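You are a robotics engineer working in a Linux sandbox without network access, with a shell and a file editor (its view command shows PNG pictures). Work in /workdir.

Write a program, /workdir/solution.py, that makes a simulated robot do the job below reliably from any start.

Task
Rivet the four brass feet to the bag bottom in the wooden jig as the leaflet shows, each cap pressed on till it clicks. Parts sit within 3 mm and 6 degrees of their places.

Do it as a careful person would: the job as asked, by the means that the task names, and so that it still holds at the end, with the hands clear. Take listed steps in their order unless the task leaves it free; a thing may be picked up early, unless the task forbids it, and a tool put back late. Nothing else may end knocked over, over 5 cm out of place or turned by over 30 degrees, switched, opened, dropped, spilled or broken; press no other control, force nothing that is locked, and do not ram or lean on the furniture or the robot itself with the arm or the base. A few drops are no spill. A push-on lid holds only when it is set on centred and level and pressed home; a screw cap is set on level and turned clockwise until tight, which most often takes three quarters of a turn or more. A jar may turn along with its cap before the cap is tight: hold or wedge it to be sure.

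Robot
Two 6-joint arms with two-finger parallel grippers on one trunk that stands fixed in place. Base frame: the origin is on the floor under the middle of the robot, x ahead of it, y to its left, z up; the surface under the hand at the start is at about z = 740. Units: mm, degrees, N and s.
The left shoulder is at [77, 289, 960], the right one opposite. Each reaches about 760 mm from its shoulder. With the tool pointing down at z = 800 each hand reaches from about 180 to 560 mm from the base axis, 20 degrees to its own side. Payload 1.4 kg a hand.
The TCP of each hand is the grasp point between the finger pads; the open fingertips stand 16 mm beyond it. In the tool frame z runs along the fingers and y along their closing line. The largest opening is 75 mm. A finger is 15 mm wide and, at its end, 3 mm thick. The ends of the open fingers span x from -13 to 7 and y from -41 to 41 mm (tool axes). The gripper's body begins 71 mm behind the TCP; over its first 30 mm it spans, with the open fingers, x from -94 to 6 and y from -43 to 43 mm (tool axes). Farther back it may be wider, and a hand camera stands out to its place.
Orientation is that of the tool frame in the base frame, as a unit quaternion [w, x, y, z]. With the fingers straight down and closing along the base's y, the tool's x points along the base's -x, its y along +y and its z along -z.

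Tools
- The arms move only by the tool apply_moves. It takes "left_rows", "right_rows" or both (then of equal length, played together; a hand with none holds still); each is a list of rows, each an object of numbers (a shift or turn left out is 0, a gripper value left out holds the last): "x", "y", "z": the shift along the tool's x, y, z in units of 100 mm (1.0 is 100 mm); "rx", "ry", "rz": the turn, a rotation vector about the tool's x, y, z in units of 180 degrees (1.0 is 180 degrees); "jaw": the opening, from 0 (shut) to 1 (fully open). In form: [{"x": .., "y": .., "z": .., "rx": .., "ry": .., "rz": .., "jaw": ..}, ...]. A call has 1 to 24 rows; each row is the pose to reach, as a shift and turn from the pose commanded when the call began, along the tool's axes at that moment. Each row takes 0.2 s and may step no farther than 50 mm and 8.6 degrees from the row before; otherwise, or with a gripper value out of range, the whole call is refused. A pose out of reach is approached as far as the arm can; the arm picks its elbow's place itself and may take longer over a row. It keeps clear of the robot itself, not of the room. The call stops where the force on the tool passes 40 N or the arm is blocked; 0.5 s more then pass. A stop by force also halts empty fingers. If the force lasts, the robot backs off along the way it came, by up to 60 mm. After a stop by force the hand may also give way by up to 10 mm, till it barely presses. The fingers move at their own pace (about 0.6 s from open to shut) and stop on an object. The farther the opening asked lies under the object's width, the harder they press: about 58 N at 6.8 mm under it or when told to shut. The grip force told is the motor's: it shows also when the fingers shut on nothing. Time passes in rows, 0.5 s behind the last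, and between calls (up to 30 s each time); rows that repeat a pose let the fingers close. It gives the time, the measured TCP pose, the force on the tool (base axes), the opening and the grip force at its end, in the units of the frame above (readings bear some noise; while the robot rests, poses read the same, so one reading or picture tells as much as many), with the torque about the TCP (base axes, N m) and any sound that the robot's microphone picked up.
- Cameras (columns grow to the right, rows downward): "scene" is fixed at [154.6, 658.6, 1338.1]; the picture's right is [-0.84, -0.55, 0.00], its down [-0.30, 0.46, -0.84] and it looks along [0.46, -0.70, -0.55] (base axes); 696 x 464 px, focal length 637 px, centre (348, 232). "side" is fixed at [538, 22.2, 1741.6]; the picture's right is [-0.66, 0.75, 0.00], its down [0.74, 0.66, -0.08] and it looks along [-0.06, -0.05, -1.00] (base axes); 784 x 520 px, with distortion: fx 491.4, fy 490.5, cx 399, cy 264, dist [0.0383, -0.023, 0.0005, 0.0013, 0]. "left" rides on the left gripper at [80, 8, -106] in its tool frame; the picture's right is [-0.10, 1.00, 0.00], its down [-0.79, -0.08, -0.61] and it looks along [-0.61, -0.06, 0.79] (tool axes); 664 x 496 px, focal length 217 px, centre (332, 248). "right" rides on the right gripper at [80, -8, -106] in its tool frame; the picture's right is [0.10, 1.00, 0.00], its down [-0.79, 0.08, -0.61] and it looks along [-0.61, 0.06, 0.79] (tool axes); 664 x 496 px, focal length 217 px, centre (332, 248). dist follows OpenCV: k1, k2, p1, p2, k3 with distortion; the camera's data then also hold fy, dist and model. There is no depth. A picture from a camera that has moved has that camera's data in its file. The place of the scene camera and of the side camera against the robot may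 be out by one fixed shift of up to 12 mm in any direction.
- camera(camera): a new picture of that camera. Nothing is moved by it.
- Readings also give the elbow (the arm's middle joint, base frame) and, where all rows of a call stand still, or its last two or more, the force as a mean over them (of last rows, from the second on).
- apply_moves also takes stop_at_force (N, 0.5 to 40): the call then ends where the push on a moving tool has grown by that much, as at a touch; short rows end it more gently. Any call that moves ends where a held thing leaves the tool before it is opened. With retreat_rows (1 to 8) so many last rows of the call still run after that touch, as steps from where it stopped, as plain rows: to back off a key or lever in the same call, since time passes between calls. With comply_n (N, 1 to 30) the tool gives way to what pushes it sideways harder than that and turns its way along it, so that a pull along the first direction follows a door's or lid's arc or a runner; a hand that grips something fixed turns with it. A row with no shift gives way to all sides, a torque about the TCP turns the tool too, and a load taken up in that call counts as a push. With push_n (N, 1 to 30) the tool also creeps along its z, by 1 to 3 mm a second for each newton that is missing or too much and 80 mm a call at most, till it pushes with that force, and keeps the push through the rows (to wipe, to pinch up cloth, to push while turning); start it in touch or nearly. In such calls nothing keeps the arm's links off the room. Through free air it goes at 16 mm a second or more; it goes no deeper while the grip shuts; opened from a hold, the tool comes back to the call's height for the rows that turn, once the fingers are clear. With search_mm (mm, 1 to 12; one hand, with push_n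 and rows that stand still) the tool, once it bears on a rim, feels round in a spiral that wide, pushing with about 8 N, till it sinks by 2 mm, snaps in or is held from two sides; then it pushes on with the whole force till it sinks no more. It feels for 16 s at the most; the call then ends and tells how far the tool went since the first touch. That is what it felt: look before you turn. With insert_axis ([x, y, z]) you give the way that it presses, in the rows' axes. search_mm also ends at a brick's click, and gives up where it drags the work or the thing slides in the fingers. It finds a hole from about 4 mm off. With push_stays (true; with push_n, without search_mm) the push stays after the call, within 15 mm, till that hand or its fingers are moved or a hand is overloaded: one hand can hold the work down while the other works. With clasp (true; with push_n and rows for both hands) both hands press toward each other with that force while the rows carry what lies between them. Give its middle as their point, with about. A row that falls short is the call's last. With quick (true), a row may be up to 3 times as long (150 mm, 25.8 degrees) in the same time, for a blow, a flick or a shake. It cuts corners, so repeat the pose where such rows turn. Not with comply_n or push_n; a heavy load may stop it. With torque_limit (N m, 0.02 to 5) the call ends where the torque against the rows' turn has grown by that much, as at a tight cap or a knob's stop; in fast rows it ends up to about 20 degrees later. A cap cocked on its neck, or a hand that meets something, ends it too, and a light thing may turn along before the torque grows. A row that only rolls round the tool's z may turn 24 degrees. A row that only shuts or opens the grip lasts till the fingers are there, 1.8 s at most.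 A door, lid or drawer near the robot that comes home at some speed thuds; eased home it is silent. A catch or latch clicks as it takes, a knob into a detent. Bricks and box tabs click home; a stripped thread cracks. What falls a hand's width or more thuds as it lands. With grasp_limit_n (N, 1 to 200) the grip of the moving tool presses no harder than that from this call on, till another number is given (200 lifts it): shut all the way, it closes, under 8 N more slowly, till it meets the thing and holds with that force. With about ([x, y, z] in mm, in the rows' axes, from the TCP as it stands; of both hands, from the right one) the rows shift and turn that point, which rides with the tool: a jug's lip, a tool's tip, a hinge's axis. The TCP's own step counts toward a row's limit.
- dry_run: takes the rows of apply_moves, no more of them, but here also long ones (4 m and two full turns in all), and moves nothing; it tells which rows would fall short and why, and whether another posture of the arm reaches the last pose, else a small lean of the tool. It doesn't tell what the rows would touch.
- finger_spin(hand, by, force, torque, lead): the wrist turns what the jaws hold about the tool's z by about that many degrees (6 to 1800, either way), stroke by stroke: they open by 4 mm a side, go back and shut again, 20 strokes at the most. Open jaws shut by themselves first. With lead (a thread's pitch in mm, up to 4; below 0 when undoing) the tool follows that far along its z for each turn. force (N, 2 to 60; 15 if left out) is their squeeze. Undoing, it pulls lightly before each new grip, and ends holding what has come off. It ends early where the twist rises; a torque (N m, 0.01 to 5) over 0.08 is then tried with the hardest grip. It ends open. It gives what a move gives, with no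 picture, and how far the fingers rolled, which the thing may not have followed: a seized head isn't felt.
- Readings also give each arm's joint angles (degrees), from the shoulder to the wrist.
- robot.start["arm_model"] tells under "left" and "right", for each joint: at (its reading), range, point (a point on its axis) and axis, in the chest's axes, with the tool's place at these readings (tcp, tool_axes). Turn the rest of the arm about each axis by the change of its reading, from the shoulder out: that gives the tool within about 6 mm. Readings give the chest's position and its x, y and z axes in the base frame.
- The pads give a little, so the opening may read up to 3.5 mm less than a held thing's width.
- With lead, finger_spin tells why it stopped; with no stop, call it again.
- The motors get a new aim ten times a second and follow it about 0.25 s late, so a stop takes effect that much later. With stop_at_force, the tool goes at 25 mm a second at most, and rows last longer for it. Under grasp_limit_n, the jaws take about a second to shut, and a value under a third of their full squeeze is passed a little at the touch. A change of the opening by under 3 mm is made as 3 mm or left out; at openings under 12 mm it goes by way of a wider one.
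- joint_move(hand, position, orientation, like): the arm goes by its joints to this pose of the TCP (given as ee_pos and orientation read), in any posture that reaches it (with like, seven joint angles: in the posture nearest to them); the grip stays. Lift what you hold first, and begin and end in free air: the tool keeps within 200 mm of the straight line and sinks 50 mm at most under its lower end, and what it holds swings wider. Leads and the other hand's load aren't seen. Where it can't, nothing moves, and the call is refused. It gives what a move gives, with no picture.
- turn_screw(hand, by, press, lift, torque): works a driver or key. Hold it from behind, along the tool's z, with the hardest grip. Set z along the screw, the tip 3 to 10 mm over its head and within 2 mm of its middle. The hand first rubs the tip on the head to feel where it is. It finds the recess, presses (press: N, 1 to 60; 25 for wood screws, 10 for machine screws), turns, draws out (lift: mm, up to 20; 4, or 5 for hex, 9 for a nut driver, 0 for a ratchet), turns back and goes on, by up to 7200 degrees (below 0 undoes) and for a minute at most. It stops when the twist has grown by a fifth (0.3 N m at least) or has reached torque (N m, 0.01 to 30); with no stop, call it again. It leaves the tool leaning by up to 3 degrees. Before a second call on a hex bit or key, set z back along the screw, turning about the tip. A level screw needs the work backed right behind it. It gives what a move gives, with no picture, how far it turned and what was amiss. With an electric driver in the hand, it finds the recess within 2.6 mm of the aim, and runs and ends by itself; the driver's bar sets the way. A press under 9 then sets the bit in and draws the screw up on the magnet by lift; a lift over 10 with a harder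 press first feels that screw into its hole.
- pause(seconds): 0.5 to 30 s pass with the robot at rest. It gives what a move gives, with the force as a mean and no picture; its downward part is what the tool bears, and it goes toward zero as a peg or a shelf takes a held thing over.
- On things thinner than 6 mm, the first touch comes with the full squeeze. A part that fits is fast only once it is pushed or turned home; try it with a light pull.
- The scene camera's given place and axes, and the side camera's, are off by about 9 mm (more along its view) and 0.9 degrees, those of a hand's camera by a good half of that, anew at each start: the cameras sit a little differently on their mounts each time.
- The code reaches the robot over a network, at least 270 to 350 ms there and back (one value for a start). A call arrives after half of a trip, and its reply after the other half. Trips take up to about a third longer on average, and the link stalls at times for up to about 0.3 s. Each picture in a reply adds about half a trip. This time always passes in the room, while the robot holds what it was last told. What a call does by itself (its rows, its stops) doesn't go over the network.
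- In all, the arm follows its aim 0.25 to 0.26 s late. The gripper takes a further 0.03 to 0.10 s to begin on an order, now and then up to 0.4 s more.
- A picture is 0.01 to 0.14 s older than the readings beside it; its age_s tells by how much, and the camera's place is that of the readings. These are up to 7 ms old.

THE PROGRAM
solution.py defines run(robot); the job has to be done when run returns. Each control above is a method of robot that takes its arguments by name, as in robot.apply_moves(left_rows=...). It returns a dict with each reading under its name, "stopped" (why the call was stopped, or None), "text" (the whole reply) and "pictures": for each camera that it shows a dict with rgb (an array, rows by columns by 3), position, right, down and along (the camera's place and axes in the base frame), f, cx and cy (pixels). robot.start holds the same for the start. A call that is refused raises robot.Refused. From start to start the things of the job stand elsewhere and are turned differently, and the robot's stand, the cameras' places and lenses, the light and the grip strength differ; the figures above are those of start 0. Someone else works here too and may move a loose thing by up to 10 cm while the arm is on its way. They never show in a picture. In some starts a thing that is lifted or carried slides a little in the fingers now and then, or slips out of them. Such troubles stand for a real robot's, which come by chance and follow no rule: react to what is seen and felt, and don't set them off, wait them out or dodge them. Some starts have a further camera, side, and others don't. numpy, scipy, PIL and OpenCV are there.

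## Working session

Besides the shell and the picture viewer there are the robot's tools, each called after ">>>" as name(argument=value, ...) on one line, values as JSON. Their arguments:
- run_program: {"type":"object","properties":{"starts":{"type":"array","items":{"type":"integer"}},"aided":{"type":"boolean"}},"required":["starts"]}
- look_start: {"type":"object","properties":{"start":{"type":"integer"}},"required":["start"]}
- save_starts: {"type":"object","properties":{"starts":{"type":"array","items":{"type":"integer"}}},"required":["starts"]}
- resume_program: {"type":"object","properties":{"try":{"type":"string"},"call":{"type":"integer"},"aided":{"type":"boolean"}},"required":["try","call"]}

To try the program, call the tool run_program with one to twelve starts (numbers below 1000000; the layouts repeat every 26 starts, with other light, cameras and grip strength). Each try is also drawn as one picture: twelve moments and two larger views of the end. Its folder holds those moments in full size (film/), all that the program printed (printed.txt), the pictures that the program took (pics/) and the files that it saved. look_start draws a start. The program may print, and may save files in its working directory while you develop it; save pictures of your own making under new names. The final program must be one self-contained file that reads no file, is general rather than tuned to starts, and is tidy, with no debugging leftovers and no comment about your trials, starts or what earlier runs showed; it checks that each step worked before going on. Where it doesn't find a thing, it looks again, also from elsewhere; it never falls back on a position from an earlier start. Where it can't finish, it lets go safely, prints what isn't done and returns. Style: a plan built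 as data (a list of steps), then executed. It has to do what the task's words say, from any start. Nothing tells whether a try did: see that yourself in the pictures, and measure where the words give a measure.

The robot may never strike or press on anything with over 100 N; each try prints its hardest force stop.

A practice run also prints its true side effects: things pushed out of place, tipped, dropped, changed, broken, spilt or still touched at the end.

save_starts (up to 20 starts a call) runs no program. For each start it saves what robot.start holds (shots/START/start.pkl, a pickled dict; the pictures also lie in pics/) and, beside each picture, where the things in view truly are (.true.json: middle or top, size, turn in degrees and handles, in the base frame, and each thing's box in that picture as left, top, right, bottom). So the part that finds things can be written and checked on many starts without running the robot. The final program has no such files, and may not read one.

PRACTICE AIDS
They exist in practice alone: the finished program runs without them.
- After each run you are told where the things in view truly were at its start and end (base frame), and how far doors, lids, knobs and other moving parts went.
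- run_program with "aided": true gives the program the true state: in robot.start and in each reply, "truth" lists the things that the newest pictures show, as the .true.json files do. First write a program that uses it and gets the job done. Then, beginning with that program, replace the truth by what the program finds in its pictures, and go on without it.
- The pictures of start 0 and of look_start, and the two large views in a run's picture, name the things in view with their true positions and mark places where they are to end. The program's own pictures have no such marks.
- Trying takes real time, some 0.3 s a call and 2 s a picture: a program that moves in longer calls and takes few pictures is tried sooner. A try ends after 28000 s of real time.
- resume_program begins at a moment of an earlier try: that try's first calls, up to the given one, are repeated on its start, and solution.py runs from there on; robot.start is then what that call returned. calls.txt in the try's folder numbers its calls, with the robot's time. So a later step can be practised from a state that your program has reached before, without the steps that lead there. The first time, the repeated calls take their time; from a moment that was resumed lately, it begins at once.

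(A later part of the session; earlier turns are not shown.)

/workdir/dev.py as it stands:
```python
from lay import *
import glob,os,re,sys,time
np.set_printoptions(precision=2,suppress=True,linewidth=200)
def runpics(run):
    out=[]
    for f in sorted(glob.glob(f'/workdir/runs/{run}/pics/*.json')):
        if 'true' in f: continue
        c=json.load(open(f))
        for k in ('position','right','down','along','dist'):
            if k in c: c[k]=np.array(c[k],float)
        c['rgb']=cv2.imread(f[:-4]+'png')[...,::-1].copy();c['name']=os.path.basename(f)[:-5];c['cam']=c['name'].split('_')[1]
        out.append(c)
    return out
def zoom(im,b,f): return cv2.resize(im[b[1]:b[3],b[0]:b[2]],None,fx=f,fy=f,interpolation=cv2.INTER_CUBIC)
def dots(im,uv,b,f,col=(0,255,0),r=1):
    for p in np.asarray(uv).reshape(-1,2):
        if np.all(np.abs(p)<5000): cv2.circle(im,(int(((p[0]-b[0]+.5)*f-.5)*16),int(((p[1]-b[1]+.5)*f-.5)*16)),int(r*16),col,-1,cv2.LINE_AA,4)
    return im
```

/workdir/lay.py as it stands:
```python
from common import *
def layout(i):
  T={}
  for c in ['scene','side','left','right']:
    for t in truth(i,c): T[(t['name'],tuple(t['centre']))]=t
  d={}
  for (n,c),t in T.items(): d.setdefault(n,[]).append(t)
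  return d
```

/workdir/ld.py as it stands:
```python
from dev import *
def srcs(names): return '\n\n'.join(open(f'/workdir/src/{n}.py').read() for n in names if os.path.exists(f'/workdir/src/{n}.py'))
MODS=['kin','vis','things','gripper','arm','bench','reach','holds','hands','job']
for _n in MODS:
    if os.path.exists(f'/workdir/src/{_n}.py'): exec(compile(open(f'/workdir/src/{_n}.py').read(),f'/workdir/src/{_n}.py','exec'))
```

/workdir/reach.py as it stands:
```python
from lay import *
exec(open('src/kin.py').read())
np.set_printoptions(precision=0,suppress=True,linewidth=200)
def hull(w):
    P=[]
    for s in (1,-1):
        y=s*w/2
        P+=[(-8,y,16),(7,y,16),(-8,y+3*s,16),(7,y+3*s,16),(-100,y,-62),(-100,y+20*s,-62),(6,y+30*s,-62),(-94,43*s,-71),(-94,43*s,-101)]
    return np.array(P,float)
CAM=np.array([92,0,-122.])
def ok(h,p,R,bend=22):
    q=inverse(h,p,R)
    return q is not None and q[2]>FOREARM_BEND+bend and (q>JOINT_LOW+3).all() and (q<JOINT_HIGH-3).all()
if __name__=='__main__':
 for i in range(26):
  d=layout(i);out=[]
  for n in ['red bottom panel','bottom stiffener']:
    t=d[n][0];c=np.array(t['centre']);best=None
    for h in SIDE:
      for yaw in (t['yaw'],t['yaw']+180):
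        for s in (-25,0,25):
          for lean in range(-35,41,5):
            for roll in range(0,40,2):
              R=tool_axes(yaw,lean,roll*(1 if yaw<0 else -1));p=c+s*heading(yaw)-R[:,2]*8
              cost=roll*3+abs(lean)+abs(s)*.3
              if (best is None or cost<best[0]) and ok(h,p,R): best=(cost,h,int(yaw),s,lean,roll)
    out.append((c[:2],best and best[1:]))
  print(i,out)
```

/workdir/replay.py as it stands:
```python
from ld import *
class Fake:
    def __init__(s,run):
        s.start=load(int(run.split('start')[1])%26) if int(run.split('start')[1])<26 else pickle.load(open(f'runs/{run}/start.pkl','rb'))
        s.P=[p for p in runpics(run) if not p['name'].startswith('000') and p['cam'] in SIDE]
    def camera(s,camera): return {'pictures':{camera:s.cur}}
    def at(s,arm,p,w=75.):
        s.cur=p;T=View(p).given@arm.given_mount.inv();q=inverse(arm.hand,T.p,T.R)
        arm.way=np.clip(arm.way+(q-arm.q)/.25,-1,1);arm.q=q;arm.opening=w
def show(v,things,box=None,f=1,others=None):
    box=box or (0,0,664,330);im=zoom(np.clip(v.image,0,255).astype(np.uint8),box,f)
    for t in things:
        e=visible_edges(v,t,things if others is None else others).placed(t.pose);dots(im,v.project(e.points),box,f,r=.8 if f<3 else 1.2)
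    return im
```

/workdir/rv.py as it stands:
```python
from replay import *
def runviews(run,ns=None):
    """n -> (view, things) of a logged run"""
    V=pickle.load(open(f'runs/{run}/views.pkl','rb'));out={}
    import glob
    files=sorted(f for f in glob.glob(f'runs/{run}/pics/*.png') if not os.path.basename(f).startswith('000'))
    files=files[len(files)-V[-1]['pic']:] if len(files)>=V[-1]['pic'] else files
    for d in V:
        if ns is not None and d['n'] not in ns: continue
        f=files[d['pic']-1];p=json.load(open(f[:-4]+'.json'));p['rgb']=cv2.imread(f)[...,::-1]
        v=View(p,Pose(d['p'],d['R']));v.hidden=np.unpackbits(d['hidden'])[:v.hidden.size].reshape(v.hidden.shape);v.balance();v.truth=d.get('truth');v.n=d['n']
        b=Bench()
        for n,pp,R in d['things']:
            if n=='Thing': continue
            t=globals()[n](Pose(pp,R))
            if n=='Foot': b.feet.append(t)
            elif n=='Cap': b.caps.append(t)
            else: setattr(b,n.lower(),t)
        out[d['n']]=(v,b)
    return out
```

```bash
cd /workdir; cat src/gripper.py src/arm.py src/reach.py
```

```text
FULL_OPENING = 75.0
FINGER_FRONT, FINGER_TIP = 6.2, 16.0
FINGER_Z = np.array([16.0, 13.5, 8.0, 0.0, -9.0, -16.0, -24.0, -32.0, -42.0, -62.0])
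FINGER_THICK = np.array([2.8, 3.4, 4.6, 6.1, 7.7, 10.4, 13.7, 17.1, 21.3, 22.0])
FINGER_BACK = np.array([-5.0, -8.0, -13.6, -21.4, -29.2, -35.4, -42.4, -49.1, -58.5, -80.0])


def finger_profile(z, values):
    return np.interp(-np.asarray(z, float), -FINGER_Z, values)


def box_points(low, high, step):
    ticks = [np.linspace(a, b, 2 + int((b - a) / step)) for a, b in zip(low, high)]
    points = np.stack(np.meshgrid(*ticks), axis=-1).reshape(-1, 3)
    return points[np.any((points == low) | (points == high), axis=1)]


def finger_points():
    """Points on a finger whose pad lies in the plane y = 0."""
    points = []
    for z in np.concatenate([np.arange(16.0, -20.0, -3.0), np.arange(-20.0, -63.0, -6.0)]):
        back, thick = finger_profile(z, FINGER_BACK), finger_profile(z, FINGER_THICK)
        for share in np.linspace(0.0, 1.0, int(min((FINGER_FRONT - back) / 3.0, 8.0)) + 1):
            x = FINGER_FRONT + share * (back - FINGER_FRONT)
            points += [(x, 0.0, z), (x, thick + share * (3.0 - thick) * 0.7, z)]
        points += [(FINGER_FRONT, y, z) for y in np.arange(4.0, thick - 2.0, 4.0)]
    return np.array(points)


FINGER = finger_points()
HEEL = box_points((-100.0, 0.0, -72.0), (FINGER_FRONT, 22.0, -62.0), 12.0)
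PALM = box_points((-94.0, -43.0, -101.0), (6.0, 43.0, -71.0), 12.0)
RACK = box_points((-10.0, -38.0, -71.0), (6.0, 38.0, -54.0), 12.0)
MOTOR = np.vstack([ring(33.0, 16, (-44.0, 0.0, z))[0] for z in (-101.0, -130.0, -160.0, -200.0)])
CAMERA_BOOM = np.vstack([np.array([92.0, 0.0, -122.0]) + box_points((-1.0,) * 3, (1.0,) * 3, 1.0) @ rot([0, 1, 0], 38.0) * 13.0,
                         np.linspace((0.0, 0.0, -140.0), (80.0, 0.0, -120.0), 8)])


def gripper_solids(opening):
    """The gripper as convex sets of points in the tool frame."""
    apart = np.array([0.0, opening / 2, 0.0])
    moving = (FINGER[FINGER[:, 2] >= -11.0], FINGER[FINGER[:, 2] <= -11.0], HEEL)
    return [(part + apart) * (1.0, side, 1.0) for part in moving for side in (1.0, -1.0)] + [RACK, PALM, MOTOR]


def gripper_points(opening):
    return np.vstack(gripper_solids(opening) + [CAMERA_BOOM])


def finger_edges(opening):
    """The fingers' outline as the hand's camera sees it."""
    def front(z):
        return np.column_stack([np.full(len(z), 6.0), opening / 2 + finger_profile(z, FINGER_THICK), z])

    def back(z):
        return np.column_stack([finger_profile(z, FINGER_BACK), opening / 2 + np.interp(-z, (-11, 0, 32), (0.23, 0.66, 2.42)), z])

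    edges = Edges([(6.4, opening / 2 + y, FINGER_TIP) for y in (0.8, 1.0, 1.2)], (0, 1, 0), -UP, DARK)
    for line, z, inward in ((front, np.linspace(13, -41, 36), -1.0), (back, np.linspace(10, -31, 20), 1.0)):
        edges = edges + Edges(line(z), line(z - 0.3) - line(z + 0.3), (0.0, inward, 0.0), DARK)
    return edges + edges.placed(Pose(R=np.diag([1.0, -1.0, 1.0])))


def fit_mount(picture, given, opening):
    """Where the camera sits on the gripper, from the open fingers in its picture: pose, covariance and share of edges met."""
    view, edges = View(picture), finger_edges(opening)
    view.image = 60.0 * np.log(view.image + 15.0)

    def sights(x):
        view.pose = given.moved(x[:3], x[3:])
        return [(view, edges, lambda y: view.project(edges.points, given.moved(y[:3], y[3:])))]

    fits = []
    for depth in (-16.0, -8.0, 0.0, 8.0, 16.0):
        view.pose = given.moved(depth * given.R[:, 2])
        shifts = grid(16.0, 0.6, given.R.T[:2])
        scores = view.edge_scores(view.project(edges.points + shifts[:, None]), edges.in_picture(view)[1], edges.tint)
        start = np.concatenate([depth * given.R[:, 2] - shifts[scores.argmax()], np.zeros(3)])
        fits.append(fit_edges(sights, (5.0, 5.0, 5.0, 0.4, 0.4, 0.4), (6, 4, 3, 2), start))
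    x, covariance, share = max(fits, key=lambda fit: fit[2])
    return given.moved(x[:3], x[3:]), covariance, share
ROW_KEYS = ("x", "y", "z", "rx", "ry", "rz", "jaw")


class Trouble(Exception):
    """A step that cannot be done as things stand."""


class Lost(Trouble):
    """A thing is not where it was thought to be."""

    def __init__(self, thing, words="is not where it was"):
        super().__init__(f"the {thing.name} {words}")
        self.thing = thing


def gravity_torques(hand, q):
    """Roughly what the arm's weight asks of each joint, in N m."""
    shoulder, elbow, wrist, knuckle, _, R = arm_points(hand, q)
    centres = np.array([(shoulder + elbow) / 2, (elbow + wrist) / 2, (wrist + knuckle) / 2, knuckle + 52.0 * R[:, 2]])
    weights = 0.0098 * np.array([1.4, 1.0, 0.45, 0.95])
    out, across = heading(-SIDE[hand] * q[0]), heading(90.0 - SIDE[hand] * q[0])
    pitching = [weights[k:] @ (centres[k:] - joint) @ out for k, joint in enumerate((shoulder, elbow, wrist))]
    rolling = SIDE[hand] * weights[3] * ((centres[3] - knuckle) @ across) * (knuckle[2] - wrist[2]) / WRIST
    return np.array([0.0, *pitching, rolling, 0.0])


class Calibration:
    """How the true arm and its camera differ from what is read: a Kalman filter fed by pictures of known things.

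    Each joint has an offset, a sag under its load, play, a gain error and a passing wobble;
    the arm's base is shifted and tilted, and the camera sits off its place."""
    JOINTS, WOBBLE, MOUNT, BASE = slice(0, 30), slice(24, 30), slice(30, 36), slice(36, 42)
    WOBBLE_SPREAD = np.array([0.05, 0.04, 0.04, 0.06, 0.07, 0.05])
    PICTURE_NOISE = np.diag([0.3, 0.3, 0.3, 0.04, 0.04, 0.04]) ** 2

    def __init__(self, hand, mount, mount_covariance):
        self.hand, self.mount = hand, mount
        usual = [(0,) * 6, (0, 0, 0, 0.6, 0.7, 0), (-0.07, 0, 0, 0, 0, 0), (0, 0, -0.3, 0, 0, 0), (0,) * 6, (0,) * 6, (0, 0, 0, 0, -1.0, 0)]
        spread = [(2.5,) * 6, (0, 0.08, 0.2, 0.4, 0.7, 0), (0.04, 0, 0, 0.03, 0.05, 0.03), (0.15, 0, 0.25, 0, 0, 0),
                  self.WOBBLE_SPREAD, (0,) * 6, (30.0, 30.0, 2.0, 0.4, 0.6, 0)]
        self.usual, self.prior = np.ravel(usual).astype(float), np.diag(np.ravel(spread) ** 2)
        self.prior[self.MOUNT, self.MOUNT] = mount_covariance
        self.forget()

    def forget(self):
        self.x, self.P, self.last_q = self.usual.copy(), self.prior.copy(), None

    def causes(self, q, way):
        """What each joint's errors are in proportion to; way is the direction in which the joint last turned."""
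        return np.array([np.ones(6), gravity_torques(self.hand, q), way * np.ones(6), np.radians(q - (0, 60, 70, 20, 90, 0)), np.ones(6)])

    def base(self, x):
        """The true placement of the arm that the readings take to stand at its place."""
        at = arm_base(self.hand)
        return Pose(at).moved(*np.split(x[self.BASE], 2)) @ Pose(-at)

    def bent(self, q, causes, x):
        return self.base(x) @ Pose(*forward(self.hand, q + np.sum(causes * x[self.JOINTS].reshape(5, 6), axis=0)))

    def tool(self, q, way):
        return self.bent(q, self.causes(q, way), self.x)

    def joints(self, pose, way=0.0):
        """The joint readings at which the tool is truly at this pose, or None."""
        pose = self.base(self.x).inv() @ pose
        q = true = inverse(self.hand, pose.p, pose.R)
        for _ in range(0 if true is None else 2):
            q = true - np.sum(self.causes(q, way) * self.x[self.JOINTS].reshape(5, 6), axis=0)
        return q

    @property
    def camera_in_tool(self):
        return self.mount.moved(*np.split(self.x[self.MOUNT], 2))

    def eye(self, q, way):
        return self.tool(q, way) @ self.camera_in_tool

    def camera(self, q, way, x):
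        """The camera's pose for the parameters x, and its derivatives by them."""
        causes = self.causes(q, way)

        def pose(y):
            return self.bent(q, causes, y) @ self.mount.moved(*np.split(y[self.MOUNT], 2))

        here = pose(x)
        return here, np.column_stack([here.offset_to(pose(x + 0.01 * e)) / 0.01 for e in np.eye(len(x))])

    def arrive(self, q):
        """Forgets the passing part of the error as far as the arm has moved."""
        keep = np.ones(len(self.x))
        keep[self.WOBBLE] = 0.0 if self.last_q is None else math.exp(-np.linalg.norm(q - self.last_q) / 25.0)
        self.x, self.P, self.last_q = self.x * keep, self.P * np.outer(keep, keep), q
        self.P[self.WOBBLE, self.WOBBLE] += np.diag((1 - keep[self.WOBBLE] ** 2) * self.WOBBLE_SPREAD ** 2)

    def expect(self, q, way):
        """The camera's expected pose and its covariance."""
        self.arrive(q)
        pose, H = self.camera(q, way, self.x)
        return pose, H @ self.P @ H.T + self.PICTURE_NOISE

    def learn(self, q, way, pose, covariance):
        """Takes in a measured camera pose."""
        self.arrive(q)
        x = self.x
        for _ in range(3):
            here, H = self.camera(q, way, x)
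            gain = self.P @ H.T @ np.linalg.inv(H @ self.P @ H.T + self.PICTURE_NOISE + covariance)
            x = self.x + gain @ (here.offset_to(pose) + H @ (x - self.x))
        rest = np.eye(len(x)) - gain @ H
        self.x, self.P = x, rest @ self.P @ rest.T + gain @ (self.PICTURE_NOISE + covariance) @ gain.T


class Arm:
    """One arm, moved in true poses of its TCP.  Its elbow is kept well bent, as a straight one swings."""
    LAG = np.array([0.12, 0.33, 0.15, 0.12, 0.18, 0.15])
    STIFFNESS = np.array([80.0, 80.0, 80.0, 10.0, 10.0, 10.0])
    STEADY_ELBOW = 34.0

    def __init__(self, robot, hand):
        self.robot, self.hand = robot, hand
        self.q, self.way = None, np.zeros(6)
        self.lag, self.droop = self.LAG, np.zeros(6)
        self.load, self.grip, self.clicks = None, None, 0
        self.read(robot.start)
        self.aim, self.jaw = self.reading, FULL_OPENING
        picture = robot.start["pictures"][hand]
        self.given_mount = self.reading.inv() @ View(picture).given
        mount, covariance, _ = fit_mount(picture, self.given_mount, self.opening)
        self.calibration = Calibration(hand, mount, covariance)

    def read(self, reply):
        self.reply = reply
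        turn = Rotation.from_quat(np.roll(reply[f"{self.hand}_orientation"], -1))
        self.opening, self.force = reply[f"{self.hand}_grip_width"], np.array(reply[f"{self.hand}_ft_force"])
        self.track(Pose(reply[f"{self.hand}_ee_pos"], turn.as_matrix()), np.delete(reply[f"{self.hand}_joint angles"], 2))
        self.listen(reply)

    def listen(self, reply):
        self.clicks += any(sound in line for line in reply["text"].splitlines() if "heard" in line for sound in ("snap", "click"))

    def check_load(self):
        """Raises Lost where the fingers' opening does not suit the load."""
        if self.load:
            width = self.load.jaws(self.grip).width
            if abs(self.opening - width + 1.0) > 3.0 + 0.05 * width:
                raise Lost(self.load)

    def track(self, reading, coarse):
        """Takes the joint angles from a reading of the TCP, which is finer than theirs."""
        fine = inverse(self.hand, reading.p, reading.R)
        q = fine if fine is not None and np.abs(fine - coarse).max() < 3.0 else coarse
        if self.q is not None:
            self.way = np.clip(self.way + (q - self.q) / 0.25, -1.0, 1.0)
        self.reading, self.q = reading, q
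        if self.load:
            self.load.pose = self.tool @ self.grip

    @property
    def tool(self):
        return self.calibration.tool(self.q, self.way)

    def joints(self, pose, spare=0.0):
        """The joint readings for a true pose; None where the arm can't take it with some degrees to spare."""
        q = self.calibration.joints(pose)
        if q is None or np.any(q < JOINT_LOW + spare / 2) or np.any(q > JOINT_HIGH - spare / 2):
            return None
        return q if q[2] > self.STEADY_ELBOW + spare else None

    def play(self, path, **options):
        """Commands these joint angles, one to a row; tells why it was stopped, if it was."""
        poses = [Pose(*forward(self.hand, q)) for q in path]
        for first in range(0, len(poses), 24):
            part = poses[first:first + 24]
            steps = [self.aim.inv() @ pose for pose in part]
            rows = [dict(zip(ROW_KEYS, map(float, [*step.p / 100, *rotvec(step.R) / 180, self.jaw / FULL_OPENING]))) for step in steps]
            self.read(self.robot.apply_moves(**{f"{self.hand}_rows": rows}, **options))
            self.aim = self.reading if self.reply["stopped"] else part[-1]
            self.check_load()
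            if self.reply["stopped"]:
                break
        return self.reply["stopped"]

    @property
    def aimed_joints(self):
        q = inverse(self.hand, self.aim.p, self.aim.R)
        return self.q if q is None else q

    def between(self, start, end, pace):
        """Joint angles after start up to end, the TCP stepping about pace at most."""
        a, b = (Pose(*forward(self.hand, q)) for q in (start, end))
        offset = a.offset_to(b)
        count = math.ceil(max(np.linalg.norm(offset[:3]) / pace, np.linalg.norm(offset[3:]) / 6.0, np.abs(end - start).max() / 5.0, 1e-6))
        return list(np.linspace(start, end, count + 1)[1:])

    def follow(self, waypoints, pace=25.0, touching=False):
        """Goes through these joint readings, leading each joint by its lag and droop, which it learns in free air."""
        path, aimed, at = [], self.aimed_joints, self.q
        for q in waypoints:
            way = np.clip((q - at) / 0.15, -1.0, 1.0)
            path += self.between(aimed, q + way * self.lag - self.droop, pace)
            aimed, at = path[-1], q
        stopped = self.play(path + path[-1:])
        if stopped or np.linalg.norm(self.reading.p - self.aim.p) > 35.0:
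            self.aim = self.reading
            raise Trouble(f"the {self.hand} arm did not get where it was sent")
        if not touching:
            miss = np.clip(self.q - at, -0.5, 0.5)
            self.droop = np.clip(self.droop + 0.3 * miss, -1.5, 1.5)
            self.lag = np.clip(self.lag - 0.12 * way * miss, 0.3 * self.LAG, 2.0 * self.LAG)

    def glide(self, goal, pace=15.0, touching=False):
        """Takes the TCP to a pose in a straight line."""
        here = self.tool
        offset = here.offset_to(goal)
        count = math.ceil(max(np.linalg.norm(offset[:3]) / pace, np.linalg.norm(offset[3:]) / 5.0, 1e-6))
        way = self.calibration.joints(goal)
        way = self.way if way is None else np.clip(self.way + (way - self.q) / 0.25, -1.0, 1.0)
        line = [self.calibration.joints(here.moved(*np.split(offset * k / count, 2)), way) for k in range(1, count + 1)]
        if any(q is None for q in line):
            raise Trouble(f"the {self.hand} arm does not reach")
        self.follow(line, 1.5 * pace, touching)

    def miss(self, goal):
        """How far the TCP is from a pose; height counts for less."""
        return np.linalg.norm((self.tool.p - goal.p) * (1.0, 1.0, 0.5))

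    def settle(self, goal, tolerance, tries=4, touching=False):
        """Nudges the TCP till it is within a tolerance of the pose."""
        for _ in range(tries):
            if self.miss(goal) > tolerance:
                self.glide(goal, 5.0, touching)

    def set_jaw(self, opening, **options):
        self.jaw = float(np.clip(opening, 0.0, FULL_OPENING))
        self.play([self.q - self.droop] * 3, **options)

    def grasp(self, squeeze):
        """Shuts the fingers and waits till they bear."""
        for _ in range(3):
            self.set_jaw(0.0, grasp_limit_n=squeeze)
            if self.reply[f"{self.hand}_grip_force"] > 0.5 * squeeze:
                break

    def press(self, point, forces):
        """Presses a point of the tool straight down with each force in turn till a click is heard, then eases off.

        The joints are springs, so each is aimed ahead by what it gives under the force."""
        start, clicks = self.q - self.droop, self.clicks
        heights = [Pose(*forward(self.hand, self.q + change))(point)[2] for change in np.vstack([np.zeros(6), 0.01 * np.eye(6)])]
        levers = np.degrees(heights[0] - np.array(heights[1:])) / 10.0
        for force in forces:
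            if self.play(self.between(self.aimed_joints, start + np.degrees(force * levers / self.STIFFNESS), 6.0)) or self.clicks > clicks:
                break
        self.play(self.between(self.aimed_joints, start, 12.0))

    def lower_to_touch(self):
        line = [self.calibration.joints(self.tool.moved(-UP * depth)) for depth in np.arange(5.0, 120.0, 5.0)]
        self.play([q for q in line if q is not None] or [self.q], stop_at_force=5.0)

    def regain_aim(self):
        """After a stop the aim is known only roughly; this sets it anew, in free air.  The other arm then needs the same."""
        self.aim = self.reading
        self.read(self.robot.joint_move(hand=self.hand, position=self.reply[f"{self.hand}_ee_pos"], like=self.reply[f"{self.hand}_joint angles"],
                                        orientation=self.reply[f"{self.hand}_orientation"]))

    def photograph(self):
        """A picture from the hand, with the camera where it is expected."""
        reply = self.robot.camera(camera=self.hand)
        self.listen(reply)
        view = View(reply["pictures"][self.hand])
        self.track(view.given @ self.given_mount.inv(), self.q)
        view.hidden = view.outline_mask(gripper_solids(self.opening), 2, self.calibration.camera_in_tool)
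        view.posture = (self.q, self.way)
        view.pose = self.calibration.eye(*view.posture)
        return view.balance()
SIGHT_LINE = rot([0, 1, 0], -13.0) @ UP
PARKED = np.array([300.0, 430.0, 930.0])


def gap_between(points, things, need=0.0, table=40.0):
    """The least distance from these points to the things, less what each point needs; distances over table don't matter."""
    need, gap = need * np.ones(len(points)), table
    for thing in things:
        near = ((np.linalg.norm(points - thing.pose.p, axis=1) - need < thing.extent + gap)
                & (points[:, 2] - need < thing.pose(thing.hull)[:, 2].max() + gap))
        if near.any():
            gap = min(gap, (thing.distance(points[near]) - need[near]).min())
    return gap


def clearance(points, things):
    """The least distance from these points to the table and the things."""
    return gap_between(points, things, 0.0, points[:, 2].min() - TABLE_Z)


def azimuth(arm, point):
    x, y, _ = point - arm_base(arm.hand)
    return math.degrees(math.atan2(y, x))


def outline_of(arm, opening=None):
    """Points of the gripper and of what it holds, in the tool frame."""
    points = gripper_points(max(arm.opening, arm.jaw) if opening is None else opening)
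    return np.vstack([points, arm.grip(arm.load.hull)]) if arm.load else points


def raised(arm, pose, height):
    """Joint readings for the pose lifted to a height, and drawn toward the shoulder as far as reach demands."""
    inward = -heading(azimuth(arm, pose.p))
    rise = max(height - pose.p[2], 0.0)
    choices = (arm.joints(pose.moved(UP * rise + inward * rise * share)) for share in (0.0, 0.15, 0.4, 0.8))
    return next((q for q in choices if q is not None), None)


def rise(arm, height, way=UP):
    q = raised(arm, arm.tool.moved((way - UP) * height), arm.tool.p[2] + way[2] * height)
    if q is not None:
        arm.follow([q], 12.0, True)


def travel(arm, goal, things, margin=15.0):
    """Takes the tool to a pose through free air, over the things if need be."""
    things = [thing for thing in things if thing is not arm.load]
    points, here, end = outline_of(arm), arm.tool, arm.joints(goal)
    if end is None:
        raise Trouble(f"the {arm.hand} arm does not reach")
    room = [clearance(pose(points), things) - 1.0 for pose in (here, goal)]

    def clear(start, stop):
        for q in arm.between(start, stop, 12.0):
            pose = arm.calibration.tool(q, 0.0)
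            wanted = min(margin, *(gap + 0.25 * np.linalg.norm(pose.p - at.p) for gap, at in zip(room, (here, goal))))
            if clearance(pose(points), things) < wanted - 1.0:
                return False
        return True

    for height in TABLE_Z + np.array([0.0, 75.0, 100.0, 130.0, 170.0]):
        stops = [arm.q] + [raised(arm, pose, height) for pose in (here, goal) if pose.p[2] < height - 5.0] + [end]
        if all(q is not None for q in stops) and all(clear(*leg) for leg in zip(stops, stops[1:])):
            return arm.follow(stops[1:], 30.0)
    raise Trouble(f"no free way for the {arm.hand} arm")


def viewpoint(arm, target, distance, things, swing=0.0, lean=15.0):
    """A tool pose that shows the target clear of the fingers, about as swung from the arm's plane and as leant as asked."""
    points = outline_of(arm)
    choices = [(0.4 * abs(s - swing) + abs(l - lean), s, l) for s in range(-75, 76, 15) for l in range(-10, 46, 5)]
    for _, s, l in sorted(choices):
        R = tool_axes(azimuth(arm, target) + s * SIDE[arm.hand], l)
        pose = Pose(target - R @ (distance * SIGHT_LINE + arm.calibration.mount.p), R)
        if arm.joints(pose, 12.0) is not None and clearance(pose(points), [t for t in things if t is not arm.load]) > 25.0:
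            return pose
    return None


def park(arm, things):
    place = PARKED * (1.0, SIDE[arm.hand], 1.0)
    if np.linalg.norm(arm.tool.p - place) > 60.0:
        travel(arm, Pose(place, tool_axes(azimuth(arm, place))), things)
```

```bash
cd /workdir; cat src/devlog.py src/probe6.py t55.py t54.py mo.py; ls runs | tail -30
```

```text
import pickle, traceback, time as _time
np.set_printoptions(precision=2, suppress=True, linewidth=220)
_LOG = open('log.txt', 'w')
_S = dict(n=0, depth=0, view=None, bench=None, pic=0, job=None)
def LOG(*a):
    print(' ' * _S['depth'] + ' '.join(str(x) for x in a), file=_LOG, flush=True)
def TRUTH():
    t = _S.get('truth')
    t = t.get('things', t) if isinstance(t, dict) else t or []
    LOG('TRUTH', [(x['name'][-9:], x['centre'], x.get('yaw'), x.get('tilt')) for x in t if any(w in x['name'] for w in ('foot', 'cap', 'bottom', 'rest'))])
def _overlay():
    v, b = _S['view'], _S['bench']
    if v is None: return
    _S['view'] = None
    im = cv2.resize(np.clip(v.image[:380], 0, 255).astype(np.uint8), None, fx=2, fy=2, interpolation=cv2.INTER_CUBIC)
    for t in b.things:
        if hasattr(t, 'edges'):
            for p in v.project(visible_edges(v, t, b.things).placed(t.pose).points):
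                cv2.circle(im, (int((p[0] * 2 + .5) * 16), int((p[1] * 2 + .5) * 16)), 11, (0, 255, 0), -1, cv2.LINE_AA, 4)
    cv2.imwrite('o_%03d.jpg' % _S['n'], im[..., ::-1], [1, 88])
    _VIEWS.append(dict(truth=_S.get('truth'), n=_S['n'], pic=_S['pic'], p=v.pose.p, R=v.pose.R, hidden=np.packbits(v.hidden), things=[(type(t).__name__, t.pose.p.copy(), t.pose.R.copy()) for t in b.things]))
_VIEWS = []; _WR = []
class _Proxy:
    def __init__(s, r): s.r = r; s.start = r.start; s.Refused = r.Refused
    def __getattr__(s, name):
        def call(**k):
            _overlay(); _S['n'] += 1
            rep = getattr(s.r, name)(**k)
            if name == 'camera':
                _S['pic'] += 1
                _S['truth'] = rep.get('truth')
                if 'heard' in rep['text']: LOG('CAMERA #%d' % _S['n'], [x for x in rep['text'].split('\n') if 'heard' in x])
            else:
                _WR.append((_S['n'], name, {a: b for a, b in k.items() if not a.endswith('rows')}, {a: b for a, b in rep.items() if a.startswith(('left_', 'right_'))}, [(a.hand, a.aim.p, a.aim.R) for a in _S['job'].arms], k.get('left_rows', [0])[-1], k.get('right_rows', [0])[-1]))
                h = 'left' if 'left_rows' in k else k.get('hand', 'right')
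                o = {a: b for a, b in k.items() if not a.endswith('rows') and a not in ('hand', 'like', 'orientation')}
                extra = [x for x in rep['text'].split('\n') if not x.startswith(('left_', 'right_', 't:', 'chest', 'truth', 'left joints', 'right joints'))]
                _S['last'] = '#%d t%.0f F%s w%.1f g%.0f' % (_S['n'], rep['t'], np.array(rep[h + '_ft_force']).round(), rep[h + '_grip_width'], rep[h + '_grip_force'])
                if o or rep['stopped'] or extra: LOG('CALL', _S['last'], {a: (np.round(b, 2).tolist()) for a, b in o.items()}, extra, rep[h + '_ee_pos'])
            return rep
        return call
def _wrap(owner, name, before=None, after=None):
    ns = owner if isinstance(owner, dict) else None
    f = ns[name] if ns else getattr(owner, name)
    def g(*a, **k):
        if before: LOG(before(*a, **k))
        _S['depth'] += 1 if before else 0
        try: r = f(*a, **k)
        except Trouble as e:
            LOG('!!', name, repr(e)); raise
        finally: _S['depth'] -= 1 if before else 0
        if after:
            t = after(r, *a, **k)
            if t: LOG(t)
        return r
    if ns: ns[name] = g
    else: setattr(owner, name, g)
def _tl(T): return 'lean%.0f roll%.0f yaw%.0f' % (math.degrees(math.asin(-T.R[2, 0])), math.degrees(math.asin(T.R[2, 1])), (T.yaw + 360) % 360 - 180)
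def _look(r, b, arm, *a, **k):
    _S['view'], _S['bench'] = r, b
    return 'look #%d %s' % (_S['n'], 'anchored' if getattr(r, 'anchored', 0) else '')
_G = globals()
_wrap(Bench, 'look', None, _look)
_wrap(Bench, 'fit_camera', None, lambda r, b, v, *a: '  cam %s share %.2f n%d' % (r[0], r[2], r[3]))
_wrap(Arm, 'glide', None, lambda r, arm, goal, *a, **k: 'glide %s to %s err %s' % (_S['last'], goal.p.round(1), goal.offset_to(arm.tool)))
_wrap(Arm, 'play', None, lambda r, arm, *a, **k: 'push %s %s' % (_S['last'], arm.tool.p) if arm.force[2] > 7 else None)
_wrap(_G, 'press_home', lambda b, h: 'PRESS %s cost %.1f %s' % (h.arm.hand, h.cost, _tl(h.pose @ h.grip.inv())))
_wrap(Bench, 'find_stray', None, lambda r, *a: 'stray %s' % (r and (r.pose.p.round(1), r.pose.R[:, 2], round(r.tilt)),))
_wrap(_G, 'fit_thing', None, lambda r, views, thing, base, *a, **k: '  fit %s %s d%s share %.2f n%d' % (thing.name, r[0].p.round(1), thing.pose.offset_to(r[0]), r[1], r[2]) if len(views) <= 2 and _S['depth'] > 1 else None)
_wrap(_G, 'take', lambda b, thing, h: 'TAKE %s %s at %s cost %.1f %s grip %s q %s' % (h.arm.hand, thing.name, thing.pose.p.round(), h.cost, _tl(h.pose @ h.grip.inv()), h.grip.p.round(1), h.arm.joints(h.pose @ h.grip.inv()).round()))
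_wrap(_G, 'put', lambda b, arm, seat, *a: 'PUT %s at %s' % (arm.load.name, seat.p.round(1)))
_wrap(_G, 'slide', lambda b, s, way, h: 'SLIDE to %s' % b.rest.home.offset_to(way[-1]).round())
_wrap(_G, 'see_load', None, lambda r, b, arm, *a: '  load at %s tilt %.1f grip %s' % (arm.load.pose.p.round(1), arm.load.tilt, arm.grip.p))
_wrap(Job, 'confirm', lambda j, arm, t, seat: 'confirm', lambda r, j, arm, t, seat: 'CONFIRMED %s %s tilt %.1f' % (t.name, t.pose.p - seat.p, t.tilt))
_wrap(Job, 'recover', lambda j, t: 'RECOVER #%d %r' % (_S['n'], t), lambda *a: TRUTH())
_wrap(Job, 'standing', None, lambda r, j, k: 'standing %s' % [(p.pose.p.round().tolist(), round(p.tilt)) for p in r])
import sys as _sys, types as _types, base64 as _b64
_M = _sys.modules['solmod'] = _types.ModuleType('solmod')
for _k, _v in list(_G.items()):
    if isinstance(_v, type) and _v.__module__ == Pose.__module__ and _k != 'Pose' : _v.__module__ = 'solmod'; setattr(_M, _k, _v)
Pose.__module__ = 'solmod'; _M.Pose = Pose
def _save(j, s):
    keep = [(a.robot, a.reply) for a in j.arms]
    for a in j.arms: a.robot, a.reply = None, {k: v for k, v in a.reply.items() if k not in ('pictures', 'truth')}
    pickle.dump((j, PLAN.index(s)), open('state_%d.pkl' % _S['n'], 'wb'))
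    for a, k in zip(j.arms, keep): a.robot, a.reply = k
def _begin(j, s, *a):
    _S['job'] = j; _S['step'] = s; _save(j, s)
    return '== %s #%d' % (s.goal, _S['n'])
_wrap(_G, 'attempt', _begin)
_wrap(Job, 'recover', None, lambda r, j, t: _save(j, _S['step']))
_run = run

def run(robot):
    pickle.dump(robot.start, open('start.pkl', 'wb'))
    t0 = _time.process_time()
    proxy = _Proxy(robot)
    if 'RESUME' in _G:
        job, first = pickle.loads(_b64.b64decode(RESUME))
        for a in job.arms: a.robot = proxy
        _G['Job'] = lambda robot: job
        PLAN[:] = PLAN[first:] if not STEPS else PLAN[first:first + STEPS] + PLAN[-1:]
        _S['n'] = FIRST_CALL
    try: _run(proxy)
    except Exception:
        LOG(traceback.format_exc()); print(traceback.format_exc()[-300:])
    TRUTH(); _overlay(); pickle.dump(_VIEWS, open('views.pkl', 'wb')); pickle.dump(_WR, open('wrench.pkl', 'wb'))
    print('calls', _S['n'], 'cpu %.0f' % (_time.process_time() - t0))
import random as _random
_D = dict(at=None, rng=None, left={}, after=0)
_CHANCE = dict(Foot=1, Cap=1, Panel=1, Stiffener=1)
_play0, _carry0 = Arm.play, Job.carry
def _play(arm, path, **options):
    if arm.load and _D['at'] is not None and not options:
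        if _D['at'] < len(path):
            k, _D['at'] = _D['at'], None
            if k: _play0(arm, path[:k])
            load, jaw = arm.load, arm.jaw
            LOG('DROP', load.name, load.pose.p.round(), 'row', k, 'of', len(path))
            arm.load, arm.jaw = None, min(load.jaws(arm.grip).width + 8.0, 75.0)
            _play0(arm, path[k:k + 2])
            arm.jaw = jaw
            _play0(arm, (path[k + 2:] or path[-1:]) + path[-1:] * 5)
            arm.load = load
            load.pose = arm.tool @ arm.grip
            arm.check_load()
            return None
        _D['at'] -= len(path)
    return _play0(arm, path, **options)
def _carry(job, thing, hold, seat, entry=0.0):
    if _D['rng'] is None: _D['rng'] = _random.Random(int(job.bench.jig.pose.p.sum() * 1000) + _G.get('SEED', 0))
    name, step = type(thing).__name__, _S['step'].goal
    _D['at'] = None
    if entry and _D['left'].setdefault(step, DROPS[name]) > 0 and _D['rng'].random() < (1.0 if isinstance(thing, Plate) else 0.5):
        _D['left'][step] -= 1
        rows = np.linalg.norm(thing.pose.p - seat.p) / 25.0 + 6
        _D['at'] = _D['rng'].randint(4, int(rows) + 8)
    try: return _carry0(job, thing, hold, seat, entry)
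    finally: _D['at'] = None
Arm.play, Job.carry = _play, _carry
DROPS = dict(Foot=1, Cap=1, Panel=1, Stiffener=1)
from st import *
from rv import runviews
import sys
run,a,b_=sys.argv[1],int(sys.argv[2]),int(sys.argv[3]);P=np.array(eval(sys.argv[4]),float)
V=runviews(run,range(a,b_+1));print(list(V));vs=best_views([v for v,_ in V.values()],P,[],4);b=V[max(V)][1];b.caps=[c for c in b.caps if np.linalg.norm(c.pose.p-P)>20]
part=Cap(Pose())
places=b.ground(P+grid(14,2.0));res=[]
for s in part.stances():
    r,sc=best_pose(vs,part,[s],places,1.2);r=best_pose(vs,part,[r],grid(2,.7))[0];pose,sh,n=fit_thing(vs,part,r,b.things,lying(2.,8.),(3,2,2))
    res.append((sum(evidence(v,part,b.things,pose) for v in vs)/max(n,100),sc,sh,n,pose))
for e,sc,sh,n,p in sorted(res,key=lambda r:-r[0])[:6]: print(round(e,2),round(sc,2),round(sh,2),n,p.p.round(1),p.R[:,2].round(2))
rows=[]
for pose in (None,res[0][4],max(res[1:-1],key=lambda r:r[0])[4]):
    row=[]
    for v in vs:
        u=v.project(P);im=cv2.resize(cv2.getRectSubPix(np.clip(v.image,0,255).astype(np.uint8),(41,41),tuple(map(float,u))),None,fx=6,fy=6,interpolation=cv2.INTER_CUBIC)
        if pose:
            for q in v.project(visible_edges(v,part,[],pose).placed(pose).points): cv2.circle(im,tuple(int(x) for x in (q-u+20.5)*6),2,(0,255,0),-1)
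        row.append(im)
    rows.append(np.hstack(row))
cv2.imwrite('v/m.png',np.vstack(rows)[...,::-1])
from st import *
from rv import runviews
import time,sys
def test(run,a,b_,kind,near,drop=None):
    V=runviews(run,range(a,b_+1));views=[v for v,_ in V.values()];b=V[max(V)][1]
    for p in list(b.parts(kind)):
        if (drop is not None and np.linalg.norm(p.pose.p[:2]-drop)<15): b.parts(kind).remove(p)
    b.parts(kind)[:]=b.parts(kind)[:3]
    log=[];f=Bench.fit_stray
    def g(s,vs,part,poses):
        r=list(f(s,vs,part,poses));sc,p=max(r,key=lambda x:x[0]);log.append((p.p.round().astype(int).tolist(),round(math.degrees(math.acos(np.clip(p.R[2,2],-1,1)))),round(sc,2),round(colour_share(vs,part,p),2)));return r
    Bench.fit_stray=g
    t0=time.time();r=b.find_stray(views,kind,np.array(near,float),0.15);Bench.fit_stray=f
    t=views[-1].truth;t=t.get('things',t) if isinstance(t,dict) else t
    print(run,a,len(V),'->',r and (r.pose.p.round().tolist(),round(r.tilt)),'%.0fs'%(time.time()-t0),[tuple(map(lambda x:x if isinstance(x,list) else float(x),l)) for l in log],flush=True)
C=[('030_start5',300,313,Cap,(467,-125,800)),('030_start6',283,296,Cap,(467,-82,790)),('030_start8',438,451,Cap,(435,-137,799)),('030_start8',366,380,Cap,(470,0,799)),('030_start9',338,352,Cap,(460,156,799)),
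('020_start3',128,138,Foot,(490,140,760),(484,125)),('020_start12',56,61,Foot,(550,-216,750),(548,-216)),('020_start12',93,103,Foot,(550,-216,750),(548,-216)),('021_start3',99,106,Foot,(560,190,740),(610,274)),('029_start6',199,212,Foot,(440,60,790)),('029_start5',59,70,Foot,(467,-125,750))]
if __name__=='__main__':
  for c in C[int(sys.argv[1])::2]: test(*c)
import sys,cv2,numpy as np
from common import mont,lab
# usage: mo.py run ncol scale box(x0,y0,x1,y1 in 2x px | all) n1 n2 ...
run,nc,sc,box=sys.argv[1],int(sys.argv[2]),float(sys.argv[3]),sys.argv[4]
ims=[]
for n in sys.argv[5:]:
    r=run
    if ':' in n: r,n=n.split(':');r=run.split('_')[0]+'_start'+r
    im=cv2.imread(f'/workdir/runs/{r}/o_{int(n):03d}.jpg')
    if box!='all': b=list(map(int,box.split(',')));im=im[b[1]:b[3],b[0]:b[2]]
    ims.append(lab(cv2.resize(im,None,fx=sc,fy=sc,interpolation=cv2.INTER_AREA if sc<1 else cv2.INTER_CUBIC),n))
cv2.imwrite('/workdir/v/m.png',mont(ims,nc))
019_start10
019_start2
019_start3
020_start12
020_start3
020_start7
021_start3
021_start4
022_start4
022_start7
023_start4
024_start12
024_start13
024_start14
024_start2
024_start25
025_start12
026_start0
026_start1
026_start3
027_start12
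028_start12
029_start5
029_start6
029_start8
030_start5
030_start6
030_start8
030_start9
031_start6
```

```bash
cd /workdir; export OMP_NUM_THREADS=1; python t55.py 031_start6 316 322 "(363,-18,747)"; grep -n "TRUTH\|stray\|TAKE\|PUT\|==" runs/031_start6/log.txt | cut -c1-420 | head -30; cat rv.py st.py
```

```text
[316, 318, 320, 322]
0.43 0.69 0.45 213 [363.2 -18.  740. ] [-0.  0.  1.]
0.26 0.54 0.43 236 [361.  -17.6 752. ] [-0. -0. -1.]
0.16 0.45 0.47 243 [359.5 -12.9 747.9] [ 0.56 -0.83  0.  ]
0.12 0.42 0.45 242 [358.7 -14.1 747.9] [ 0.85 -0.53  0.  ]
0.08 0.42 0.48 233 [364.3 -21.2 747.9] [-0.54  0.84 -0.  ]
0.07 0.41 0.53 233 [367.2 -18.4 747.9] [-0.84  0.54 -0.  ]
1:== press cap 1 on till it clicks #287
10: stray (array([446. , -91.7, 783.2]), array([ 0.,  0., -1.]), 180)
11: TAKE left cap at [446. -92. 783.] cost 40.5 lean55 roll0 yaw-15 grip [-3.5  0.   9.8] q [ 51.  50.  95. -12. 115.  24.]
27: PUT cap at [360.  -20.  747.9]
47: stray (array([363.1, -18. , 740. ]), array([-0.,  0.,  1.]), 0)
49: TAKE right cap at [ 438. -249.  740.] cost 1.1 lean5 roll-0 yaw15 grip [ 1.4  0.  18.9] q [ 7. 45. 95. 38. 92. -4.]
65: PUT cap at [469.5 -80.7 771.2]
89:== take the hands clear #347
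90:TRUTH [('tom panel', [460.0, -19.0, 765.0], -90.0, 0), ('stiffener', [460.0, -20.0, 769.0], -90.0, 0), (' bag foot', [476.0, -95.0, 764.0], 14.0, 0), (' bag foot', [444.0, -94.0, 764.0], -85.0, 0), (' bag foot', [476.0, 56.0, 764.0], -135.0, 0), (' bag foot', [445.0, 56.0, 764.0], 78.0, 0), ('rivet cap', [361.0, 113.0, 746.0], -143.0, 0), ('rivet cap', [473.0, -213.0, 746.0], 78.0, 0), ('rivet cap', [374.0, -25.0,
from replay import *
def runviews(run,ns=None):
    """n -> (view, things) of a logged run"""
    V=pickle.load(open(f'runs/{run}/views.pkl','rb'));out={}
    import glob
    files=sorted(f for f in glob.glob(f'runs/{run}/pics/*.png') if not os.path.basename(f).startswith('000'))
    files=files[len(files)-V[-1]['pic']:] if len(files)>=V[-1]['pic'] else files
    for d in V:
        if ns is not None and d['n'] not in ns: continue
        f=files[d['pic']-1];p=json.load(open(f[:-4]+'.json'));p['rgb']=cv2.imread(f)[...,::-1]
        v=View(p,Pose(d['p'],d['R']));v.hidden=np.unpackbits(d['hidden'])[:v.hidden.size].reshape(v.hidden.shape);v.balance();v.truth=d.get('truth');v.n=d['n']
        b=Bench()
        for n,pp,R in d['things']:
            if n=='Thing': continue
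            t=globals()[n](Pose(pp,R))
            if n=='Foot': b.feet.append(t)
            elif n=='Cap': b.caps.append(t)
            else: setattr(b,n.lower(),t)
        out[d['n']]=(v,b)
    return out
from ld import *
import sys,types
_M=sys.modules['solmod']=types.ModuleType('solmod');_M.__dict__.update({k:v for k,v in globals().items() if isinstance(v,type)})
def state(run,n):
    return pickle.load(open(f'/workdir/runs/{run}/state_{n}.pkl','rb'))[0]
```

View /workdir/v/m.png

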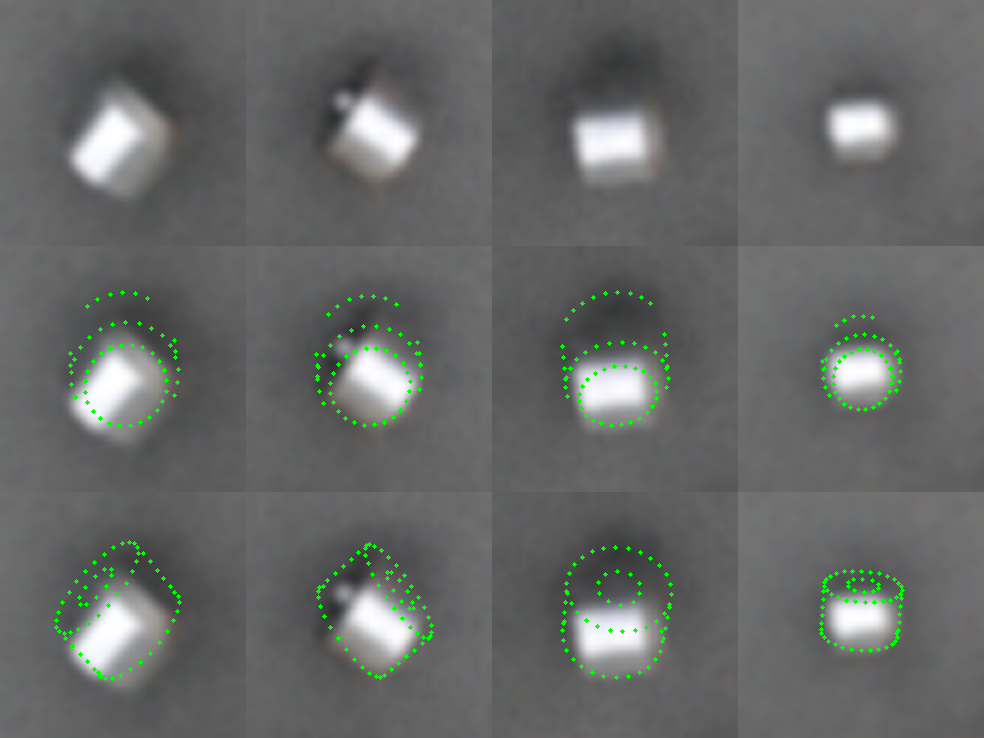

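```bash
cd /workdir; export OMP_NUM_THREADS=1; cat ed.py ld.py; grep -n "\.edges(\|def edges" src/*.py; grep "TRUTH" runs/031_start6/log.txt | tail -1 | cut -c400-; ls runs/031_start6/pics | head; cat shots/0/pics/*right*.true.json | head -c 1500
```

```text
def sub(f,a,b):
    f='/workdir/src/'+f+'.py';s=open(f).read(); assert a in s,(f,a); open(f,'w').write(s.replace(a,b,1))
def between(f,a,b,new):
    f='/workdir/src/'+f+'.py';s=open(f).read(); i=s.index(a); j=s.index(b,i) if b else len(s); open(f,'w').write(s[:i]+new+s[j:])
from dev import *
def srcs(names): return '\n\n'.join(open(f'/workdir/src/{n}.py').read() for n in names if os.path.exists(f'/workdir/src/{n}.py'))
MODS=['kin','vis','things','gripper','arm','bench','reach','holds','hands','job']
for _n in MODS:
    if os.path.exists(f'/workdir/src/{_n}.py'): exec(compile(open(f'/workdir/src/{_n}.py').read(),f'/workdir/src/{_n}.py','exec'))
src/things.py:91:    def edges(self, eye):
src/things.py:109:    def edges(self, eye):
src/things.py:152:    def edges(self, eye):
src/things.py:196:    def edges(self, eye):
src/things.py:227:    def edges(self, eye):
src/things.py:263:    edges = thing.edges(pose.inv()(view.pose.p))
src/things.py:285:    edges = thing.edges(pose.inv()(view.pose.p)).placed(pose)
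p', [374.0, -25.0, 748.0], -49.0, 89), ('rivet cap', [476.0, -95.0, 778.0], 19.0, 0), ('anel rest', [606.0, -27.0, 747.0], -94.0, 0)]
331_right.json
331_right.png
333_right.json
333_right.png
336_right.json
336_right.png
338_right.json
338_right.png
342_left.json
342_left.png
{"time_s": 0.0, "things": [{"name": "red bottom panel", "centre": [615.0, 68.0, 755.0], "size": [200.0, 58.0, 3.0], "yaw": -97.0, "tilt": 0, "foot_top_z": [754.0, 757.0], "box": [381, 292, 474, 308]}, {"name": "bottom stiffener", "centre": [701.0, 57.0, 756.0], "size": [184.0, 50.0, 4.0], "yaw": -97.0, "tilt": 0, "foot_top_z": [754.0, 758.0], "box": [369, 312, 388, 329]}, {"name": "brass bag foot", "centre": [396.0, 170.0, 754.0], "size": [18.0, 18.0, 29.0], "yaw": -100.0, "tilt": 0, "foot_top_z": [740.0, 769.0], "box": [536, 214, 557, 229]}, {"name": "brass bag foot", "centre": [680.0, 262.0, 754.0], "size": [18.0, 18.0, 29.0], "yaw": 159.0, "tilt": 0, "foot_top_z": [740.0, 769.0], "box": [486, 321, 496, 332]}, {"name": "brass bag foot", "centre": [433.0, -18.0, 754.0], "size": [18.0, 18.0, 29.0], "yaw": 15.0, "tilt": 0, "foot_top_z": [740.0, 769.0], "box": [418, 217, 432, 231]}, {"name": "brass bag foot", "centre": [519.0, 200.0, 754.0], "size": [18.0, 18.0, 29.0], "yaw": 34.0, "tilt": 0, "foot_top_z": [740.0, 769.0], "box": [504, 271, 519, 285]}, {"name": "rivet cap", "centre": [339.0, -3.0, 746.0], "size": [16.0, 16.0, 12.0], "yaw": -67.0, "tilt": 0, "foot_top_z": [740.0, 752.0], "box": [455, 160, 471, 173]}, {"name": "rivet cap", "centre": [567.0, -191.0, 746.0], "size": [16.0, 16.0, 12.0], "yaw": -108.0, "tilt": 0, "foot_top_z": [740.0, 752.0], "box": [307, 264, 315, 273]}, {"name": "rivet cap", "centre": [503.0, -270.0, 746.0], "size": [16.0, 16.0, 12.0], "yaw": -178.0
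```

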